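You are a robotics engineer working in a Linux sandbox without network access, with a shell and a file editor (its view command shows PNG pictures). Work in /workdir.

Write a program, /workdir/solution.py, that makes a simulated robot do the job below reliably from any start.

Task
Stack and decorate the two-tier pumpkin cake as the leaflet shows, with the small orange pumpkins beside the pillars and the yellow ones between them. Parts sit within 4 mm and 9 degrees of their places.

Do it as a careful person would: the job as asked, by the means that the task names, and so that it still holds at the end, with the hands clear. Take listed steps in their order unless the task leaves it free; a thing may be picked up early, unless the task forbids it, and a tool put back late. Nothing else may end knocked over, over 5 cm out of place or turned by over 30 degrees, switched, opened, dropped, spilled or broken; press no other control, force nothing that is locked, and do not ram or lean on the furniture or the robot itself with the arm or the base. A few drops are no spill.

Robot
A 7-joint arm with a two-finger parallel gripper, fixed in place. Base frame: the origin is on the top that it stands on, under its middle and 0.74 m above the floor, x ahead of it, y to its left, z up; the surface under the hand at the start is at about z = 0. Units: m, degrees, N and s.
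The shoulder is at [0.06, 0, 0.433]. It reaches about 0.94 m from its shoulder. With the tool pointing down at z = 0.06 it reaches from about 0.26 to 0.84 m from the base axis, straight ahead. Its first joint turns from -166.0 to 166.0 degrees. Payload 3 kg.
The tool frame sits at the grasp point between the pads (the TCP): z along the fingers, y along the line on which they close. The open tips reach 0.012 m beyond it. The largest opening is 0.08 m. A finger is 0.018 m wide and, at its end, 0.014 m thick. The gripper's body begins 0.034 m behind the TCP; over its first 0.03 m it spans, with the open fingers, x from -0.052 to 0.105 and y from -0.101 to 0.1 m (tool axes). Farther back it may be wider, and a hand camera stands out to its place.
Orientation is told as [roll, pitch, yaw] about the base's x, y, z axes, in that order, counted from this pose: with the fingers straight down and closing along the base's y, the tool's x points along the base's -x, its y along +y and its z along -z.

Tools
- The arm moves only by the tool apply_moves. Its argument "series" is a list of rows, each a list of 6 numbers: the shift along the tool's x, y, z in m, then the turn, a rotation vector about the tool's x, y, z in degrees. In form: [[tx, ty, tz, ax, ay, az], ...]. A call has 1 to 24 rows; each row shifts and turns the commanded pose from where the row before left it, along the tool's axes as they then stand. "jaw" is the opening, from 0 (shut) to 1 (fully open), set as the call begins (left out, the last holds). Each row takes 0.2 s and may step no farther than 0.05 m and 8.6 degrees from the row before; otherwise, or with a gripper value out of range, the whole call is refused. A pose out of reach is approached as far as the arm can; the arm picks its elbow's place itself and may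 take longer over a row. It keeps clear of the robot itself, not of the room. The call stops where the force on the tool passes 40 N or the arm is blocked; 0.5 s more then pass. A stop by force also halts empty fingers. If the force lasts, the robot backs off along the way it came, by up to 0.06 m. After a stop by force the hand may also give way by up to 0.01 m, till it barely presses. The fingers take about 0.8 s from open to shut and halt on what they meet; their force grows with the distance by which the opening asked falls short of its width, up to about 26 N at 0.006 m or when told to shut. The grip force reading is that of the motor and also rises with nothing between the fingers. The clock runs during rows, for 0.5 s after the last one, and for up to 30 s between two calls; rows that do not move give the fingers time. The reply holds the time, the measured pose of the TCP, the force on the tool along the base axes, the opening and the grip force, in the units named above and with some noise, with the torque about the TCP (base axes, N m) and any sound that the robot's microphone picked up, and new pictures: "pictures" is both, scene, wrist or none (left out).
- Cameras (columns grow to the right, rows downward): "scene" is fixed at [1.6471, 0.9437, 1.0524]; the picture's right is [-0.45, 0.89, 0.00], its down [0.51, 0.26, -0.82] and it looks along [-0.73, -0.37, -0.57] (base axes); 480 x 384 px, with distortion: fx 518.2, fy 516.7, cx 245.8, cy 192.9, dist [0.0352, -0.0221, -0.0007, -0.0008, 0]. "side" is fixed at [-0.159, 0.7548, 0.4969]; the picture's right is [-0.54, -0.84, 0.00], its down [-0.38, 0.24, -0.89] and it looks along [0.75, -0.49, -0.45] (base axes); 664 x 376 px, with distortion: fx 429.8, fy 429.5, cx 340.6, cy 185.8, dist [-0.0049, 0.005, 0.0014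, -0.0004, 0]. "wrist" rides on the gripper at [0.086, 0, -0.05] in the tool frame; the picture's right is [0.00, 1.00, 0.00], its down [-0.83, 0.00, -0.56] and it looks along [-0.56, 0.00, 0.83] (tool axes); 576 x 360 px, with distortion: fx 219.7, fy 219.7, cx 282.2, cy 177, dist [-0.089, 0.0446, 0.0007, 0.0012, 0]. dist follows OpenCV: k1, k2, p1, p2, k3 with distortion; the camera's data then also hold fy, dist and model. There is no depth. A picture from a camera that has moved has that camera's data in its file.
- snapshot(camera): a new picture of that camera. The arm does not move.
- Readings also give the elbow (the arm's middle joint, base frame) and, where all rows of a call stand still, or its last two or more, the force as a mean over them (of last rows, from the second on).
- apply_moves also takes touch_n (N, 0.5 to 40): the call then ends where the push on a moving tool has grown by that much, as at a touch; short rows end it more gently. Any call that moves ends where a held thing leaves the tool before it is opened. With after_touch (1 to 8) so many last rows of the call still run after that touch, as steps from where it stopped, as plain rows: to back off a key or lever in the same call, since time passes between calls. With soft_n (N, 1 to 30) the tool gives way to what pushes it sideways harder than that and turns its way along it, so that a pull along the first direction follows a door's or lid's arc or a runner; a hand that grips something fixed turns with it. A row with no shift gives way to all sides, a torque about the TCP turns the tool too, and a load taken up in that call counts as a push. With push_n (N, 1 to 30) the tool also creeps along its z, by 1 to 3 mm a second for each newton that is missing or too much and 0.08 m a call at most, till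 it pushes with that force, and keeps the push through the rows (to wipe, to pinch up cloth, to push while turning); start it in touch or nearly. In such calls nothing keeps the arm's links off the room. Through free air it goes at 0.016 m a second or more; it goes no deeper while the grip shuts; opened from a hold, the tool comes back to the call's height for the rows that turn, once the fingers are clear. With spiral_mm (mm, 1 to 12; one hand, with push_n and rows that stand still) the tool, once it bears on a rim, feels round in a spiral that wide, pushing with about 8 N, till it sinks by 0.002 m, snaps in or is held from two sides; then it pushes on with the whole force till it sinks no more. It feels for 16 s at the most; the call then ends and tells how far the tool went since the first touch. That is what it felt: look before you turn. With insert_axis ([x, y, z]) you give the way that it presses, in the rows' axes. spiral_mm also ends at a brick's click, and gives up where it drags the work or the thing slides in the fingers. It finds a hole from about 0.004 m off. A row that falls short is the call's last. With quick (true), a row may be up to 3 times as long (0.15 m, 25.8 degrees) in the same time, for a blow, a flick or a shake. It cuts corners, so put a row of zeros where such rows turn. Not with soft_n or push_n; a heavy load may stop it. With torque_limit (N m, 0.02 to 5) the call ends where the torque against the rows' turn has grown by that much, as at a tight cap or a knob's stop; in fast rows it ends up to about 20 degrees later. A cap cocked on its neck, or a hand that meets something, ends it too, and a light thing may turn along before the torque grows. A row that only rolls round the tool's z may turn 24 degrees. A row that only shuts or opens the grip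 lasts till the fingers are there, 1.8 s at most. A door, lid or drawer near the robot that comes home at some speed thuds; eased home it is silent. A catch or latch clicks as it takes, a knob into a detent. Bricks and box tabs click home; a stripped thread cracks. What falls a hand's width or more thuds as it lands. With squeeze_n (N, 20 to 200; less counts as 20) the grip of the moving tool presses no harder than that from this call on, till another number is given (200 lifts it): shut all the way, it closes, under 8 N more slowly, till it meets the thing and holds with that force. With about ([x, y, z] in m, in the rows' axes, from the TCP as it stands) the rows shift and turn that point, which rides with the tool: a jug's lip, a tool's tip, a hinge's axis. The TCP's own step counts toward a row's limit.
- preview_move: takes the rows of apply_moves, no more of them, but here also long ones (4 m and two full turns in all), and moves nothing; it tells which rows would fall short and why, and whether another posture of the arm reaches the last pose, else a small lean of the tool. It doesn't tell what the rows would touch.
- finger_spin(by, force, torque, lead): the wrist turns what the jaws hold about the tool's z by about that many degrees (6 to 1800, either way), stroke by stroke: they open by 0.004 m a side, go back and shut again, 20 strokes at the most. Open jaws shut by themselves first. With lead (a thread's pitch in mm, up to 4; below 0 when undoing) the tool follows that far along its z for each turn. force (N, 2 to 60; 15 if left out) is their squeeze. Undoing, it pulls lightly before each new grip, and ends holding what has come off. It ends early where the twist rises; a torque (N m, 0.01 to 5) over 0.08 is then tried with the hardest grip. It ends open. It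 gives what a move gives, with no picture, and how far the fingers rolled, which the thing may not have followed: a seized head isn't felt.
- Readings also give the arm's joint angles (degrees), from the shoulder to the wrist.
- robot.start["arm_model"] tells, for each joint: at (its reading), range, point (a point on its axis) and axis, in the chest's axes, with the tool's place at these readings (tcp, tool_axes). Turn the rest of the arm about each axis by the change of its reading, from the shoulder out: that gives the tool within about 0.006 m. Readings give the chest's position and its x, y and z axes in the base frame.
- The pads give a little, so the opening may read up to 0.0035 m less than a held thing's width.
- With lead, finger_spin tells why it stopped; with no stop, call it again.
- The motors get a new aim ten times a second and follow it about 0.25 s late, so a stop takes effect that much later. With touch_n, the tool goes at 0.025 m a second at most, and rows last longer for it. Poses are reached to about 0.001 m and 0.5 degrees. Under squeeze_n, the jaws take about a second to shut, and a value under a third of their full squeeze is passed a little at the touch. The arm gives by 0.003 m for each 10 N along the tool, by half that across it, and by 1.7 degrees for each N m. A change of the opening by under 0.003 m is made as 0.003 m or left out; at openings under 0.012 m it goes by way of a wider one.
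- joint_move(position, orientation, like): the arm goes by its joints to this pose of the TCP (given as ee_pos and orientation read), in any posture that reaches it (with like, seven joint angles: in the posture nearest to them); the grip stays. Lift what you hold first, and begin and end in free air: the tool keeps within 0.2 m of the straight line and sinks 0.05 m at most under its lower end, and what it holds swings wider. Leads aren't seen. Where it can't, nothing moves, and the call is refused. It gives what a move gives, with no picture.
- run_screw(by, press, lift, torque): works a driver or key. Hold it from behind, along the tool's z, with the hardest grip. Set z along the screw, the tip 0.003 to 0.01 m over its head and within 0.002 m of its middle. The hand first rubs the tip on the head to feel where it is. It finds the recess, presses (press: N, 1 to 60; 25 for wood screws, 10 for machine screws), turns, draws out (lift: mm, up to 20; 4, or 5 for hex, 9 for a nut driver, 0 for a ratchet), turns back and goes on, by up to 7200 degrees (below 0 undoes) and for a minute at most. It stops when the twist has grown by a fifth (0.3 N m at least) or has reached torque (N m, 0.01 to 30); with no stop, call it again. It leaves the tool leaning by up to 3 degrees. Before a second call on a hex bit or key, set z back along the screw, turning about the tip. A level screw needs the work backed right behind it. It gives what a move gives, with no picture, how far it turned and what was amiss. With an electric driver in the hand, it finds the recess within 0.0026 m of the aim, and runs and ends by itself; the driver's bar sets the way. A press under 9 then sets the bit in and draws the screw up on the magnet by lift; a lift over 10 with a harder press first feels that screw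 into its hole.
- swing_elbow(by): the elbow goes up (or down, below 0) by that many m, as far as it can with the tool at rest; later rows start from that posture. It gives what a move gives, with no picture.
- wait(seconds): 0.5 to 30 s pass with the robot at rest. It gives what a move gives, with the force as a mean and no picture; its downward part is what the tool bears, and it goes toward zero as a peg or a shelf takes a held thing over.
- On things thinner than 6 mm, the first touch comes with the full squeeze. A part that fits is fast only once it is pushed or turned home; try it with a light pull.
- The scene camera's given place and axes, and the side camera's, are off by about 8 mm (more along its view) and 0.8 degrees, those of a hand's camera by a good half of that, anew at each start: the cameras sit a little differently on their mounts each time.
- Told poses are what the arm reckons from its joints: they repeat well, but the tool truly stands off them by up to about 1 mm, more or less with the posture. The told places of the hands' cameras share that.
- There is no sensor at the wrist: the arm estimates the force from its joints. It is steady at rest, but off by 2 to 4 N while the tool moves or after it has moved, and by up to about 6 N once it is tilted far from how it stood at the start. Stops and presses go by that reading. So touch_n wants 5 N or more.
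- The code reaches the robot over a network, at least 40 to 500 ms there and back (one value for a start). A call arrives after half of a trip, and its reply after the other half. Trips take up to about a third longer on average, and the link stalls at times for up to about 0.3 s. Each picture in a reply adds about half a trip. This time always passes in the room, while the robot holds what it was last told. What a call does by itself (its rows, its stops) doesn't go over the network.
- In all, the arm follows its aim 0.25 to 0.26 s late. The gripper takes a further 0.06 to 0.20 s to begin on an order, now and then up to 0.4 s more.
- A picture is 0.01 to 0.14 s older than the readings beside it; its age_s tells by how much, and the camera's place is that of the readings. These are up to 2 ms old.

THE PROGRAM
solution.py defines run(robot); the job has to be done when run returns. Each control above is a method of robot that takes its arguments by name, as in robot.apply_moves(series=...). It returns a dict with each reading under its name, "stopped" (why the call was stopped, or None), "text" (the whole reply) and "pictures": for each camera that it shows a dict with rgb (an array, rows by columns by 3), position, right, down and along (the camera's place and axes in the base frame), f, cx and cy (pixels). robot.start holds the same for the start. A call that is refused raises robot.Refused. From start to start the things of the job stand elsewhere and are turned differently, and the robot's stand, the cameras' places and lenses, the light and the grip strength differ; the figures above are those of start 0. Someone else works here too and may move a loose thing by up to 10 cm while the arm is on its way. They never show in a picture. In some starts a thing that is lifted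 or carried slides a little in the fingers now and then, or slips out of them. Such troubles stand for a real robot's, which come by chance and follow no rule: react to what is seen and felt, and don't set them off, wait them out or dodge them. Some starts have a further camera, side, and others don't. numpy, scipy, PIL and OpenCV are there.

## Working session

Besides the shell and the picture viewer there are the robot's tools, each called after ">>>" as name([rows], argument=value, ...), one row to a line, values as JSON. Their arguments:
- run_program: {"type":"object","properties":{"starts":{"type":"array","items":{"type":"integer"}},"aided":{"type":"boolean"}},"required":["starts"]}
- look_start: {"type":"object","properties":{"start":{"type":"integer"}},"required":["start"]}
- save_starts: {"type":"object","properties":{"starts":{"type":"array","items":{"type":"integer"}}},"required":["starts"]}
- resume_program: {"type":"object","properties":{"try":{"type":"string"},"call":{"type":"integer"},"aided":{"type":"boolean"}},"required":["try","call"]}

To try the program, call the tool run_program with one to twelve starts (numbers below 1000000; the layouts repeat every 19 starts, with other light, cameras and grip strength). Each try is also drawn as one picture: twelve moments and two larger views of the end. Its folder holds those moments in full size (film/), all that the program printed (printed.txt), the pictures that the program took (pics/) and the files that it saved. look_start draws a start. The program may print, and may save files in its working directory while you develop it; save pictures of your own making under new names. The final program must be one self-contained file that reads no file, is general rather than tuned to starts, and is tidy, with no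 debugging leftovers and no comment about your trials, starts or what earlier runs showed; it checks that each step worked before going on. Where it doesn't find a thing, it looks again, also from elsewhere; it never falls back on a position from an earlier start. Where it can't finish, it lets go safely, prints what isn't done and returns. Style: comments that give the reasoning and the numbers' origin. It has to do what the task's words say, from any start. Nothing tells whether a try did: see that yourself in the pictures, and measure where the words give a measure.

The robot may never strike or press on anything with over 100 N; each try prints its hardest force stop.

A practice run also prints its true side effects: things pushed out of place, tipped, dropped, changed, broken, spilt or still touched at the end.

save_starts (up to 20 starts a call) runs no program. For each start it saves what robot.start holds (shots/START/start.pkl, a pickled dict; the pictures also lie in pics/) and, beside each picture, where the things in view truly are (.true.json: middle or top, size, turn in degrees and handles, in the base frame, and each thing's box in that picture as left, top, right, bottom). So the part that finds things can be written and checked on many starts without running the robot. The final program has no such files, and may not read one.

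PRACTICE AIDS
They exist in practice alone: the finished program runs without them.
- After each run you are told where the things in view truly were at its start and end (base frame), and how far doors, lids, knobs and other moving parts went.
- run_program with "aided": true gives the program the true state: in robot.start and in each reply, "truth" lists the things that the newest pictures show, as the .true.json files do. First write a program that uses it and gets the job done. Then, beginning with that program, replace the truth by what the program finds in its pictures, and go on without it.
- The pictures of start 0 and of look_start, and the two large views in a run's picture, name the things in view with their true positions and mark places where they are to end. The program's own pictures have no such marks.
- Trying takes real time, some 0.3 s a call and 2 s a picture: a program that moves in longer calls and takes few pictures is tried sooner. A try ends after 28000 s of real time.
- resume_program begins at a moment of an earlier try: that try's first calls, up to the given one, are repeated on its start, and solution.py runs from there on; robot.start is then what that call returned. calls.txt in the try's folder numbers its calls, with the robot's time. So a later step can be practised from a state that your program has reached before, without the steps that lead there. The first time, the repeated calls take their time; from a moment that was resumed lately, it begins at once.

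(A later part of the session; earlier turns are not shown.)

```bash
cd /workdir; wc -l src/*.py; cat src/p0_kit.py src/p1_arm.py
```

```text
   51 src/p0_kit.py
  187 src/p1_arm.py
  175 src/p2_plan.py
  430 src/p3_see.py
  205 src/p4_job.py
  438 src/p5_run.py
 1486 total

# ----------------------------------------------------------------------------------- the kit

BOARD_TOP = 0.012
CAKE_TOP, CAKE_RADIUS = 0.078, 0.103                  # the large tier, with its piped edge
PILLAR_RING, PUMPKIN_RING = 0.045, 0.081              # the circles that its holes lie on
PILLAR_HOLE, PICK_HOLE, PILLAR_MOUTH, STICK_HOLE = 0.0082, 0.0029, 0.005, 0.0045    # radii
PILLAR_TOP = 0.127
PEDESTAL_TOP, PEDESTAL_RADIUS = 0.052, 0.03
PLATE_RADIUS, PLATE_THICKNESS, PEG_LENGTH = 0.068, 0.004, 0.012
TIER_RADIUS, TIER_HEIGHT = 0.047, 0.054               # the small tier, from the plate's underside
TIER_TOP = PILLAR_TOP + TIER_HEIGHT
SPONGE_HEIGHTS = (0.013, 0.024, 0.026, 0.028, 0.030, 0.042, 0.044)
CREAM_EDGES = ((0.016, 1), (0.0214, -1), (0.0333, 1), (0.0387, -1))     # height; +1: the cream is above
TIER_BOARD = ((-0.115, -0.1), (0.185, 0.1))           # corners, from the pedestal, x toward the pillars
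LEAFLET_SIZE, LEAFLET_LEAN, LEAFLET_TOP = np.array([0.42, 0.308]), 30.5, 0.27    # the tallest thing

# A part that stands upright in a holder and goes upright into a hole. foot, top, holder (its rim)
# and grip (the TCP) are heights while it is in the holder; `sunk` is how deep it goes into its hole.
# The grip is as high as still holds well, so that the finger tips stay off the icing. Leans: pillars
# stand at the edge of the reach, so the fingers point outward; for pumpkins the hand leans away
# from the pillars and the camera looks down on the hole; the stick stands close under the robot's
# plate and is taken almost from the side, with the pads' front half (`short`).
Kind = namedtuple('Kind', 'name radius foot top holder grip short sunk opening leans')
PILLAR = Kind('pillar', 0.008, 0.012, 0.127, 0.027, 0.118, 0.0, 0.066, 0.036, (15, 25, 35))
ORANGE = Kind('orange pumpkin', 0.0125, 0.014, 0.058, 0.034, 0.0505, 0.0, 0.020, 0.040, (-15, -22))
YELLOW = ORANGE._replace(name='yellow pumpkin')
LARGE = Kind('large pumpkin', 0.022, 0.014, 0.068, 0.034, 0.056, 0.0, 0.020, 0.060, (-15, -25, -35))
STICK = Kind('cinnamon stick', 0.004, 0.012, 0.052, 0.027, 0.0435, 0.004, 0.014, 0.020, (-40, -48, -55, -62))

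# A hole in the large tier: the part that it takes, its circle and its azimuth from a pillar's hole.
Place = namedtuple('Place', 'kind ring angle')
PLACES = [Place(kind, ring, angle + offset)
          for kind, ring, offset in ((PILLAR, PILLAR_RING, 0), (ORANGE, PUMPKIN_RING, 0), (YELLOW, PUMPKIN_RING, 60))
          for angle in (0, 120, 240)]
TOPPINGS = [Place(LARGE, 0, 0), Place(STICK, 0, 0)]     # on the small tier, one in the other

Pose = namedtuple('Pose', 'middle yaw')


def seated_top(kind, height):
    """The height of a part's top when it stands in a hole whose rim is at `height`."""
    return height - kind.sunk + kind.top - kind.foot


class Disc(Pose):
    """The large tier; yaw is the azimuth of a pillar's hole."""

    def hole(self, place):
        return at_height(self.middle + place.ring * heading(self.yaw + place.angle), CAKE_TOP)

"""Stacks and decorates the two-tier pumpkin cake, in the leaflet's order.

Lengths are in m, angles in degrees, forces in N; places are in the base frame, table at z = 0.
Sizes of the kit and of the hand are fixed; every place is found anew in the pictures.
"""
import itertools
from collections import namedtuple

import cv2
import numpy as np
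from scipy.ndimage import gaussian_filter1d, map_coordinates
from scipy.optimize import least_squares
from scipy.spatial.transform import Rotation

UP = np.array([0.0, 0.0, 1.0])
FINGERS_DOWN = np.diag([-1.0, 1.0, -1.0])   # the tool's axes at orientation [0, 0, 0]
FULL_OPENING = 0.08


class Trouble(Exception):
    """A step did not work; the caller looks again and retries, or gives up."""


# ---------------------------------------------------------------------------------- geometry

def heading(azimuth):
    return np.array([np.cos(np.radians(azimuth)), np.sin(np.radians(azimuth)), 0.0])


def azimuth_of(v):
    return np.degrees(np.arctan2(v[1], v[0]))


def wrap(angle, period=360.0):
    return (angle + period / 2) % period - period / 2


def at_height(point, z):
    return np.array([point[0], point[1], z])


def apart(a, b):
    """Distance seen from above."""
    return np.hypot(a[0] - b[0], a[1] - b[1])


def unit(v):
    return v / np.linalg.norm(v, axis=-1, keepdims=True)


def turned(axis, angle):
    return Rotation.from_euler(axis, angle, degrees=True).as_matrix()


def leaning(yaw, lean):
    """Tool axes with level jaws and the fingers tipped by `lean` from straight down toward `yaw`."""
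    return turned('z', yaw) @ turned('y', -lean) @ FINGERS_DOWN


def sideways(azimuth, pitch):
    """Tool axes with one finger above the other, coming from `azimuth`, `pitch` below level."""
    out, s, c = heading(azimuth), np.sin(np.radians(pitch)), np.cos(np.radians(pitch))
    y, z = c * UP - s * out, -c * out - s * UP
    return np.stack([np.cross(y, z), y, z], axis=1)


# --------------------------------------------------------------------------------------- arm

class Kinematics:
    """The arm as robot.start describes it; used to pick postures and to check their paths."""

    def __init__(self, start):
        model, axes = start['arm_model'], np.array(start['chest axes']).T
        origin = np.array(start['chest position'])
        self.q0 = np.array(model['at'])
        self.low, self.high = np.array(model['range']).T
        self.points = np.array(model['point']) @ axes.T + origin
        self.axes = unit(np.array(model['axis']) @ axes.T)
        self.tcp = axes @ model['tcp'] + origin
        self.tool = Rotation.from_matrix(axes @ np.array(model['tool_axes']).T).as_matrix()

    def forward(self, q):
        """The tool's place and axes, and each joint's point and axis."""
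        turns = Rotation.from_rotvec(self.axes * np.radians(q - self.q0)[:, None]).as_matrix()
        R, shift = np.eye(3), np.zeros(3)
        points, axes = np.empty((7, 3)), np.empty((7, 3))
        for i in range(7):
            points[i], axes[i] = R @ self.points[i] + shift, R @ self.axes[i]
            R = R @ turns[i]
            shift = points[i] - R @ self.points[i]
        return R @ self.tcp + shift, R @ self.tool, points, axes

    def inverse(self, p, R, seed):
        """Damped least squares; the spare joint keeps the elbow up and the joints off their ends."""
        q = np.array(seed, float)
        for i in range(60):
            place, tool, points, axes = self.forward(q)
            error = np.r_[p - place, 0.3 * Rotation.from_matrix(R @ tool.T).as_rotvec()]
            if i > 14 and np.linalg.norm(error) < 2e-4:
                return q
            jacobian = np.vstack([np.cross(axes, place - points).T, 0.3 * axes.T])
            inverse = jacobian.T @ np.linalg.inv(jacobian @ jacobian.T + 1e-4 * np.eye(6))
            wish = 0.5 * (np.exp((self.low - q) / 8) - np.exp((q - self.high) / 8))
            wish[2] -= 0.8 * np.radians(q[2])
            change = inverse @ error + (i < 14) * (wish - inverse @ (jacobian @ wish))
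            change *= min(1.0, 0.3 / (np.abs(change).max() + 1e-9))
            q = np.clip(q + np.degrees(change), self.low + 1, self.high - 1)
        return None

    def seeds(self, p, R):
        """First guesses: the arm turned toward the point, the wrist straight or bent either way."""
        toward = azimuth_of(p - self.points[0])
        if abs(R[2, 1]) > 0.7:
            return [np.array([toward + 15, 45, 0, 100, -70, 80, -125])]
        roll = (toward - azimuth_of(R[:, 1]) + 90 + 225) % 360 - 225
        return [np.array([toward, 20, 0, 125, 0, 45, roll])]

    def margin(self, q):
        return min((q - self.low).min(), (self.high - q).min())


class Arm:
    """The robot's calls, with poses in the base frame."""

    def __init__(self, robot):
        self.robot, self.reply = robot, robot.start
        self.aim = self.p, self.R       # the commanded pose, from which the rows count
        self.trim = np.zeros(3)         # what has to be added to an aim for the tool to get there

    p = property(lambda self: np.array(self.reply['ee_pos']))
    R = property(lambda self: turned('xyz', self.reply['orientation']) @ FINGERS_DOWN)
    q = property(lambda self: np.array(self.reply['joint angles']))
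    force = property(lambda self: np.array(self.reply['contact_force']))
    width = property(lambda self: self.reply['grip_width'])
    squeeze = property(lambda self: self.reply['grip_force'])

    def _rows(self, p, R, step, turn):
        p0, R0 = self.aim
        spin = Rotation.from_matrix(R0.T @ R).as_rotvec()
        count = max(1, int(np.ceil(max(np.linalg.norm(p - p0) / step,
                                       np.degrees(np.linalg.norm(spin)) / turn))))
        frames = [R0 @ Rotation.from_rotvec(spin * i / count).as_matrix() for i in range(count)]
        return [np.r_[frame.T @ (p - p0) / count, np.degrees(spin) / count].tolist() for frame in frames]

    def move(self, p, R, step=0.02, turn=6.0, rest=0, **options):
        """Goes straight to the pose, `step` per 0.2 s; returns why it was stopped, or None."""
        rows = self._rows(p + self.trim, R, step, turn) + [[0.0] * 6] * rest
        for first in range(0, len(rows), 24):
            self.reply = self.robot.apply_moves(series=rows[first:first + 24], **options)
            if self.reply['stopped']:
                self.aim, self.trim = (self.p, self.R), np.zeros(3)
                return self.reply['stopped']
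        self.aim = p + self.trim, R
        return None

    def align(self, p, R, point=np.zeros(3)):
        """Goes to the pose and takes out what `point` (tool axes) is still off by, if over 0.4 mm."""
        stopped = self.move(p, R, step=0.006)
        for _ in range(2):
            error = p + R @ point - (self.p + self.R @ point)
            if stopped or np.linalg.norm(error) < 0.0004:
                break
            self.trim = self.trim + np.clip(error, -0.005, 0.005)
            stopped = self.move(p, R)
        return stopped

    def swing(self, p, R, q):
        """Goes by the joints to the pose, in the posture nearest to q."""
        angles = Rotation.from_matrix(R @ FINGERS_DOWN).as_euler('xyz', degrees=True)
        self.reply = self.robot.joint_move(position=p.tolist(), orientation=angles.tolist(), like=q.tolist())
        self.aim = (self.p, self.R) if self.reply['stopped'] else (p, R)
        self.trim = np.zeros(3)
        return self.reply['stopped']

    def stay(self, rows=1, **options):
        self.reply = self.robot.apply_moves(series=[[0.0] * 6] * rows, **options)
        if self.reply['stopped']:
            self.aim, self.trim = (self.p, self.R), np.zeros(3)

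    def jaws(self, opening, **options):
        self.stay(3, jaw=float(np.clip(opening / FULL_OPENING, 0, 1)), **options)

    def picture(self):
        """A still row first: a picture is up to 0.14 s older than the pose that comes with it."""
        self.stay(pictures='wrist')
        return self.reply['pictures']['wrist']
```

```bash
cd /workdir; cat src/p2_plan.py src/p4_job.py
```

```text
# ---------------------------------------------------------------------------- keeping clear

def shell(low, high, radius=0.0, pitch=0.012):
    """Balls (x, y, z, radius) over the faces of a box."""
    ticks = [np.linspace(a, b, int(np.ceil((b - a) / pitch)) + 1) for a, b in zip(low, high)]
    grid = np.stack(np.meshgrid(*ticks), axis=-1).reshape(-1, 3)
    grid = grid[(np.isclose(grid, low) | np.isclose(grid, high)).any(axis=1)]
    return np.c_[grid, np.full(len(grid), radius)]


# The hand in the tool's axes, from the robot's data and its pictures.
HAND = np.vstack([
    shell([-0.012, -0.092, -0.094], [0.012, 0.092, -0.046], 0.010, 0.016),      # body, front
    shell([-0.020, -0.092, -0.094], [0.020, 0.092, -0.070], 0.011, 0.020),      # body, back
    shell([-0.048, -0.016, -0.075], [-0.030, 0.016, -0.039], 0.004, 0.018),     # box opposite the camera
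    shell([0.030, -0.004, -0.076], [0.074, 0.004, -0.054], 0.005),              # camera's bracket
    shell([0.076, -0.013, -0.078], [0.104, 0.013, -0.042], 0.004, 0.014),       # camera
    [[0, 0, z, 0.047] for z in (-0.125, -0.15, -0.18, -0.21, -0.245)],          # flange and wrist
    [[-0.035, -0.035, -0.127, 0.026], [-0.05, -0.05, -0.125, 0.026]],           # the wrist's bump
    [[0, y, -0.112, 0.012] for y in (0.05, 0.07, 0.09)]])                       # cable
FINGER = np.vstack([shell([-0.008, 0.001, -0.006], [0.008, 0.013, 0.011], 0.001, 0.006),
                    shell([-0.0085, 0.009, -0.018], [0.0085, 0.017, -0.012], 0.002, 0.009),
                    shell([-0.0085, 0.012, -0.034], [0.0085, 0.024, -0.025], 0.002, 0.009)])

# The black plate that carries the robot overhangs the table; its post stands at the back left.
STAND = (np.array([-0.022, 0.0475, 0.0845]), np.eye(3), np.array([0.168, 0.1675, 0.0155]))
STAND_POST = (-0.15, 0.17, 0.04, 0.0, 1.0)


def hand_balls(opening):
    finger = FINGER + [0, opening / 2, 0, 0]
    return np.vstack([HAND, finger, finger * [1, -1, 1, 1]])


def posed(balls, p, R):
    return np.c_[balls[:, :3] @ R.T + p, balls[:, 3]]


def forearm_balls(points, axes):
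    """The wrist joints, the plate along the forearm's side and the forearm."""
    wrist, along, side = points[4], axes[4], axes[5]
    balls = [(0, 0, 0.055), (0, 0.04, 0.056), (0, 0.078, 0.055), (0.05, 0.09, 0.04), (0.1, 0.08, 0.04),
             (0.15, 0.06, 0.045), (0.19, 0.02, 0.06), (0.24, 0, 0.06), (0.3, 0, 0.06)]
    return np.array([[*(wrist - back * along + out * side), r] for back, out, r in balls]
                    + [[*(wrist + 0.045 * unit(points[6] - wrist)), 0.055]])


class Obstacles:
    """Upright drums (x, y, radius, bottom, top) and boxes (middle, axes, half sizes) over a floor."""

    def __init__(self, drums=(), boxes=(), floor=0.0):
        self.drums = np.array([STAND_POST, *drums], float)
        self.boxes, self.floor = [STAND, *boxes], floor

    def gap(self, balls):
        x, y, z, r = balls.T[:, :, None]
        cx, cy, radius, bottom, top = self.drums.T
        side, above = np.hypot(x - cx, y - cy) - radius, np.maximum(z - top, bottom - z)
        gaps = [(np.hypot(side.clip(0), above.clip(0)) + np.maximum(side, above).clip(None, 0) - r).min(),
                (z - r).min() - self.floor]
        for middle, axes, half in self.boxes:
            out = np.abs((balls[:, :3] - middle) @ axes) - half
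            gaps.append((np.linalg.norm(out.clip(0), axis=1) + out.max(axis=1).clip(None, 0) - r[:, 0]).min())
        return min(gaps)


# One way of doing something: the tool's poses on it and the balls that ride with the tool at each.
Way = namedtuple('Way', 'cost poses balls note q', defaults=(None, None))


class Planner:
    """Chooses among ways by their room to spare, and finds joint paths between them."""

    AMPLE = 0.012       # more room than this is no better: places are known to a few mm

    def __init__(self, arm):
        self.arm, self.kin = arm, Kinematics(arm.robot.start)

    def sound(self, q):
        """The room behind the robot is unseen, so the elbow stays over the base or ahead of it."""
        return q is not None and self.kin.margin(q) > 4 and q[1] > -10 and abs(q[2]) < 35

    def posture(self, p, R, seed=None):
        for start in self.kin.seeds(p, R) if seed is None else [seed]:
            q = self.kin.inverse(p, R, start)
            if self.sound(q):
                return q
        return None

    def arm_gap(self, q, obstacles):
        return obstacles.gap(forearm_balls(*self.kin.forward(q)[2:]))

    def best(self, ways, obstacles, least=0.001):
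        """The cheapest way in reach, with its first posture; None if there is none."""
        ranked = []
        for way in ways:
            gap = self.AMPLE
            for (p, R), balls in zip(way.poses, way.balls):
                gap = min(gap, obstacles.gap(posed(balls, p, R)))
                if gap < least:
                    break
            else:
                ranked.append(way._replace(cost=way.cost + 2 * (1 - gap / self.AMPLE) ** 2))
        best = None
        for way in sorted(ranked, key=lambda w: w.cost):
            if best and way.cost >= best.cost:
                break
            postures = []
            for p, R in way.poses:
                q = self.posture(p, R, postures[-1] if postures else None)
                if q is None or self.arm_gap(q, obstacles) < least + 0.003:
                    break
                postures.append(q)
            else:
                cramped = max(0.0, 1 - min(map(self.kin.margin, postures)) / 20)
                room = min(self.arm_gap(q, obstacles) for q in postures)
                cost = (way.cost + 0.5 * cramped ** 2 + 2 * max(0.0, 1 - room / (2 * self.AMPLE)) ** 2
                        + np.abs(postures[0] - self.arm.q).max() / 1500 + abs(postures[0][2]) / 150
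                        + max(0.0, 20 - min(abs(q[5]) for q in postures)) / 100)
                if not best or cost < best.cost:
                    best = way._replace(cost=cost, q=postures[0])
        return best

    def gap_at(self, q, balls, obstacles):
        p, R, points, axes = self.kin.forward(q)
        return obstacles.gap(np.vstack([posed(balls, p, R), forearm_balls(points, axes)]))

    def leg_is_free(self, qa, qb, balls, obstacles):
        """Joints move evenly; 20 mm of room is asked for, or nearly as much as the ends have."""
        need = min(0.02, min(self.gap_at(q, balls, obstacles) for q in (qa, qb)) - 0.002)
        steps = np.linspace(qa, qb, int(np.abs(qb - qa).max() / 3) + 6)
        return all(self.gap_at(q, balls, obstacles) >= need for q in steps[1:-1])

    def route(self, p, R, q, balls, obstacles):
        """Stops on the way to a pose: direct if free, else over ever higher points above both ends."""
        arm = self.arm

        def raised(place, tool, posture, z):
            if z < place[2] + 0.01:
                return []
            for out in (0.0, 0.05, 0.1, -0.05):
                via = at_height(place + out * heading(azimuth_of(place)), z)
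                lifted = self.posture(via, tool, posture)
                if lifted is not None and self.gap_at(lifted, balls, obstacles) > 0.015:
                    return [(via, tool, lifted)]
            return []

        top = max(arm.p[2], p[2])
        for z in (0.0, top, top + 0.04, top + 0.08, top + 0.13, top + 0.19):
            stops = raised(arm.p, arm.R, arm.q, z) + raised(p, R, q, z) + [(p, R, q)]
            postures = [arm.q] + [stop[2] for stop in stops]
            if all(self.leg_is_free(a, b, balls, obstacles) for a, b in zip(postures, postures[1:])):
                return stops
        raise Trouble('no free path for the arm')

    def swing(self, p, R, q, splits=2):
        """A joint move that the robot refuses as too wide is made in halves."""
        try:
            return self.arm.swing(p, R, q)
        except self.arm.robot.Refused as refusal:
            if not splits:
                raise Trouble(f'the arm refused a move ({refusal})')
        half = (self.arm.q + q) / 2
        return self.swing(*self.kin.forward(half)[:2], half, splits - 1) or self.swing(p, R, q, splits - 1)

    def travel(self, way, obstacles, balls=None):
        """Goes to the way's first pose; returns why it was stopped, or None."""
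        balls = way.balls[0] if balls is None else balls
        for p, R, q in self.route(*way.poses[0], way.q, balls, obstacles):
            stopped = self.swing(p, R, q)
            if stopped:
                return stopped
        return None



# ------------------------------------------------------------------- ways of doing each thing

CAMERA = np.array([0.087, 0.0, -0.05])                                      # in the tool's axes
CAMERA_AXES = np.array([[0, 1, 0], [-0.83, 0, -0.56], [-0.56, 0, 0.83]]).T  # right, down, along
GAZE = 23       # from the fingers to the middle of the picture's part above them

Grip = namedtuple('Grip', 'kind tip axis')  # a held part's lower end and its axis, in the tool's axes


def part_balls(grip):
    kind = grip.kind
    if kind in (PILLAR, STICK):
        stations = [(h, kind.radius) for h in np.linspace(kind.radius, kind.top - kind.foot - kind.radius, 12)]
    else:
        stations = [(0.002, 0.002), (0.01, 0.002), ((kind.holder + kind.top) / 2 - kind.foot, kind.radius)]
    return np.array([[*(grip.tip + h * grip.axis), r] for h, r in stations])


def finger_balls(opening):
    """Each finger with its mount, a little enlarged: what has to be left out of a picture."""
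    finger = np.vstack([FINGER, [[x, y, -0.046, 0.003] for x in (-0.009, 0.009) for y in (0.014, 0.03)]])
    finger = finger + [0, opening / 2, 0, 0.0015]
    return [finger, finger * [1, -1, 1, 1]]


def sight_balls(target):
    """Points on the line from the camera to `target` (tool axes), which must not be hidden."""
    way = CAMERA - target
    lengths = np.arange(0.02, np.linalg.norm(way), 0.01)
    return np.c_[target + lengths[:, None] * unit(way), np.zeros(len(lengths))]


def way_out(R):
    """Straight up; backward along the fingers where they lie nearly level under something."""
    return UP if R[2, 2] < -0.8 else -R[:, 2]


class Table:
    """Where the things are, as last seen."""

    def __init__(self):
        self.cake = self.leaflet = None
        self.board = None       # the tier board: its pedestal, and the azimuth of the pillars' end
        self.tier = None        # the small tier's middle while it stands on the pedestal
        self.patches = []       # the two blue boards, as points
        self.waiting = []       # (kind, place) of the parts in their holders
        self.holders = []       # (kind, place) of the emptied holders
        self.filled = set()     # the PLACES that are done
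        self.stacked = []       # (radius, top) of the small tier and of what stands on it

    def hole(self, place):
        if place.ring:
            return self.cake.hole(place)
        return at_height(self.cake.middle, self.stacked[(LARGE, STICK).index(place.kind)][1])

    def drums(self):
        """The cake so far."""
        drums = [(*self.cake.middle[:2], CAKE_RADIUS, 0, CAKE_TOP)]
        drums += [(*self.hole(p)[:2], p.kind.radius, 0, seated_top(p.kind, CAKE_TOP)) for p in self.filled if p.ring]
        if self.stacked:
            drums.append((*self.cake.middle[:2], PLATE_RADIUS, 0, PILLAR_TOP + PLATE_THICKNESS))
        return drums + [(*self.cake.middle[:2], radius, 0, top) for radius, top in self.stacked]

    def obstacles(self, skip=None, sink=None, floor=BOARD_TOP):
        """`skip`: a spot whose things are left out. `sink`: the height of a top that a part goes into."""
        drums = [(*p[:2], kind.radius, 0, kind.top) for kind, p in self.waiting]
        drums += [(*p[:2], 0.012 if kind is PILLAR else 0.009, 0, kind.holder) for kind, p in self.holders]
        if self.board:
            drums.append((*self.board.middle[:2], PEDESTAL_RADIUS, 0, PEDESTAL_TOP))
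        if self.tier is not None:
            drums += [(*self.tier[:2], PLATE_RADIUS, 0, PEDESTAL_TOP + PLATE_THICKNESS),
                      (*self.tier[:2], TIER_RADIUS, 0, PEDESTAL_TOP + TIER_HEIGHT)]
        drums = [d for d in drums if skip is None or apart(d, skip) > 0.02]
        if self.cake:
            drums += [(*d[:4], d[4] - 0.03 * (d[4] == sink)) for d in self.drums()]
        if not self.leaflet:
            return Obstacles(drums, floor=LEAFLET_TOP)
        axes, half = turned('z', self.leaflet.yaw) @ turned('y', LEAFLET_LEAN), np.array([0.03, *LEAFLET_SIZE / 2])
        return Obstacles(drums, [(self.leaflet.middle + axes @ (half * [1, 0, 1]), axes, half)], floor)


def view_ways(points, distance, slants, balls, earlier=(), toward=None):
    """Poses that show the points above the fingers, looking at one of the `slants` from straight down."""
    for (rank, slant), yaw in itertools.product(enumerate(slants), range(0, 360, 15)):
        R = leaning(yaw, slant - GAZE)
        camera = points.mean(axis=0) - distance * leaning(yaw, slant)[:, 2]
        right, down, ahead = ((points - camera) @ R @ CAMERA_AXES).T
        outside = (np.abs(right) > 1.15 * ahead) | (down < -0.75 * ahead) | (down > 0.27 * ahead)
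        again = sum(np.linalg.norm(camera - c) < 0.3 * distance for c in earlier)
        astray = 0.0 if toward is None else abs(wrap(yaw - toward)) / 60
        yield Way(3 * outside.mean() + 0.1 * rank + again + astray, [(camera - R @ CAMERA, R)], [balls])


def pick_ways(kind, spot):
    """Look from 6 cm back, slide in along the fingers, lift clear of the holder, and leave."""
    spread, shut = hand_balls(kind.opening), hand_balls(2 * kind.radius)
    for (rank, lean), yaw in itertools.product(enumerate(kind.leans), range(0, 360, 15 if kind is not STICK else 6)):
        R = leaning(yaw, lean)
        fingers = R[:, 2]
        grasp = at_height(spot, kind.grip) - kind.short * fingers
        grip = Grip(kind, R.T @ (at_height(spot, kind.foot) - grasp), R.T @ UP)
        lifted = grasp + (kind.holder - kind.foot + 0.002) * UP
        sight = sight_balls(R.T @ (at_height(spot, kind.top) - grasp) + [0, 0, 0.06])
        poses = [grasp - 0.06 * fingers, grasp - 0.025 * fingers, grasp, lifted, lifted + 0.05 * way_out(R)]
        balls = [np.vstack([spread, sight]), spread, spread, shut, np.vstack([shut, part_balls(grip)])]
        yield Way(0.1 * rank, [(p, R) for p in poses], balls, grip)


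def set_ways(grip, hole):
    """Look from a little way out, come over the hole, sink the part, open; the part's axis is upright."""
    kind = grip.kind
    lean = np.degrees(np.arctan2(-grip.axis[0], -grip.axis[2]))
    holding, spread = np.vstack([hand_balls(2 * kind.radius), part_balls(grip)]), hand_balls(kind.opening - 0.004)
    for yaw in range(0, 360, 10):
        R = leaning(yaw, lean)
        over = hole - R @ grip.tip
        look = over + 0.008 * UP + (0.03 * UP if lean > 0 else -0.05 * R[:, 2])    # the part mustn't hide the hole
        poses = [look, over + 0.008 * UP, over - kind.sunk * UP]
        balls = [np.vstack([holding, sight_balls(R.T @ (hole - look))]), holding, spread]
        yield Way(0.0, [(p, R) for p in poses], balls)


# The small tier is wider than the jaws open and its plate is too thin to carry it in a pinch, so it
# is taken as a sandwich: one finger under the plate, the other on the icing. The hand is 0.2 m tall
# this way round and can only get under the plate pitched by 29 degrees; the lower finger then tips
# the tier on its pedestal till both are nearly parallel. Each stage is (distance of the lower pad's
# heel from the pedestal's axis, its height, the hand's pitch); the tip stops 2 mm short of the pedestal.
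SCOOP = [(0.097, 0.066, 36), (0.077, 0.0505, 34), (0.065, 0.0495, 31), (0.050, 0.0495, 29),
         (0.050, 0.052, 27.5), (0.050, 0.0595, 21), (0.050, 0.063, 19)]
LIFT = [(0.006, 15), (0.03, 14), (0.13, 14)]    # (rise, pitch) with the tier in the grip
# The upper pad only gets wholly onto the icing if the tier overhangs toward the hand. Its pegs
# stand 11 mm off the pedestal, so this much is free.
OVERHANG = 0.008
SANDWICH = 0.0455       # the opening at which the cake pushes back with 6 N, under the 7 N that dent it

# The tier in that grip, in the tool's axes: the middle of its underside and its axis, and the
# hand's azimuth from a peg.
HeldTier = namedtuple('HeldTier', 'middle axis offset')
WELL_HELD = HeldTier(np.array([0.0, -TIER_HEIGHT / 2, 0.041]), np.array([0.0, 1.0, 0.0]), 60.0)


def tier_balls(held):
    """The plate's rim, the circle of the pegs' tips and the cake."""
    forward = unit(np.cross([1, 0, 0], held.axis))
    rim = circle(1, 0, 24) @ [np.cross(held.axis, forward), forward, held.axis]
    return np.vstack([np.c_[held.middle + radius * rim + rise * held.axis, np.full(len(rim), ball)]
                      for radius, rise, ball in ((0.064, 0.002, 0.004), (0.042, -0.006, 0.006), (0.03, 0.034, 0.018))])


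def scoop_ways(board):
    """From any side that leaves the lower finger room beside the pegs, and later the pillars.

    The pegs can't be seen; they lie 60 and 180 degrees from the board's long axis.
    """
    spread, holding = hand_balls(FULL_OPENING), np.vstack([hand_balls(SANDWICH), tier_balls(WELL_HELD)])
    for azimuth in board.yaw + np.arange(0, 360, 2):
        offset = wrap(azimuth - board.yaw - 60, 120)
        if abs(offset) < 26:
            continue
        poses = []
        for reach, height, pitch in SCOOP:
            R = sideways(azimuth, pitch)
            poses.append((at_height(board.middle + reach * heading(azimuth), height) + R @ [0, FULL_OPENING / 2, 0.005], R))
        poses.insert(0, (poses[0][0] + 0.1 * UP, poses[0][1]))
        poses += [(poses[-1][0] + rise * UP, sideways(azimuth, pitch)) for rise, pitch in LIFT]
        balls = [spread] * (len(poses) - len(LIFT)) + [holding] * len(LIFT)
        yield Way(max(0, 36 - abs(offset)) / 15, poses, balls, (azimuth, offset))


PUSH_OPENING = 0.016


def push_ways(middle, goal):
    """Two finger tips, a little apart so that it doesn't turn, slide the tier by its side."""
    ahead = unit(at_height(goal - middle, 0))
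    touch = TIER_RADIUS + 0.008         # half a finger's width, less what the gap between them swallows
    behind = at_height(middle - (touch + 0.009) * ahead, PEDESTAL_TOP + TIER_HEIGHT / 2)
    end = at_height(goal - touch * ahead, behind[2])
    for yaw in azimuth_of(ahead) + np.array([0, 180]):
        poses = [behind + 0.06 * UP, behind, end, end - 0.008 * ahead, behind + 0.06 * UP]
        yield Way(0.0, [(p, leaning(yaw, 0)) for p in poses], [hand_balls(PUSH_OPENING)] * len(poses))


# (rise, shift toward the hand) of the far peg's root over its pillar's mouth: the tilted peg's tip
# is 3 mm nearer than its root, so it comes down on that slant. Then the open lower finger draws
# out and sinks, which lets the near pegs down into their pillars, and leaves under the plate.
LOWER = [(0.07, 0.0), (0.016, -0.003), (0.008, -0.002), (0.001, -0.001)]
LEAVE = [(0.0, 0.014), (-0.005, 0.024), (-0.009, 0.032), (-0.009, 0.065)]


def stack_ways(held, cake):
    """The tier comes down tilted, far peg first; any of the three pillars may take that peg."""
    gripping, spread = hand_balls(SANDWICH), hand_balls(FULL_OPENING)
    balls = [np.vstack([gripping, tier_balls(held)])] + [gripping] * (len(LOWER) - 1) + [spread] * len(LEAVE)
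    far = wrap(held.offset - 180, 120) + 180
    toward = np.array([np.sin(np.radians(far)), 0, -np.cos(np.radians(far))])
    peg = held.middle + PILLAR_RING * unit(toward - (toward @ held.axis) * held.axis)
    for pillar, pitch in itertools.product(cake.yaw + np.array([0, 120, 240]), range(14, 19)):
        azimuth = pillar + far
        R = sideways(azimuth, pitch)
        seated = at_height(cake.middle + PILLAR_RING * heading(pillar), PILLAR_TOP) - R @ peg
        poses = [(seated + rise * UP + shift * heading(azimuth), R) for rise, shift in LOWER + LEAVE]
        yield Way(0.4 * (pitch - 14), poses, balls, (azimuth, pitch))
```

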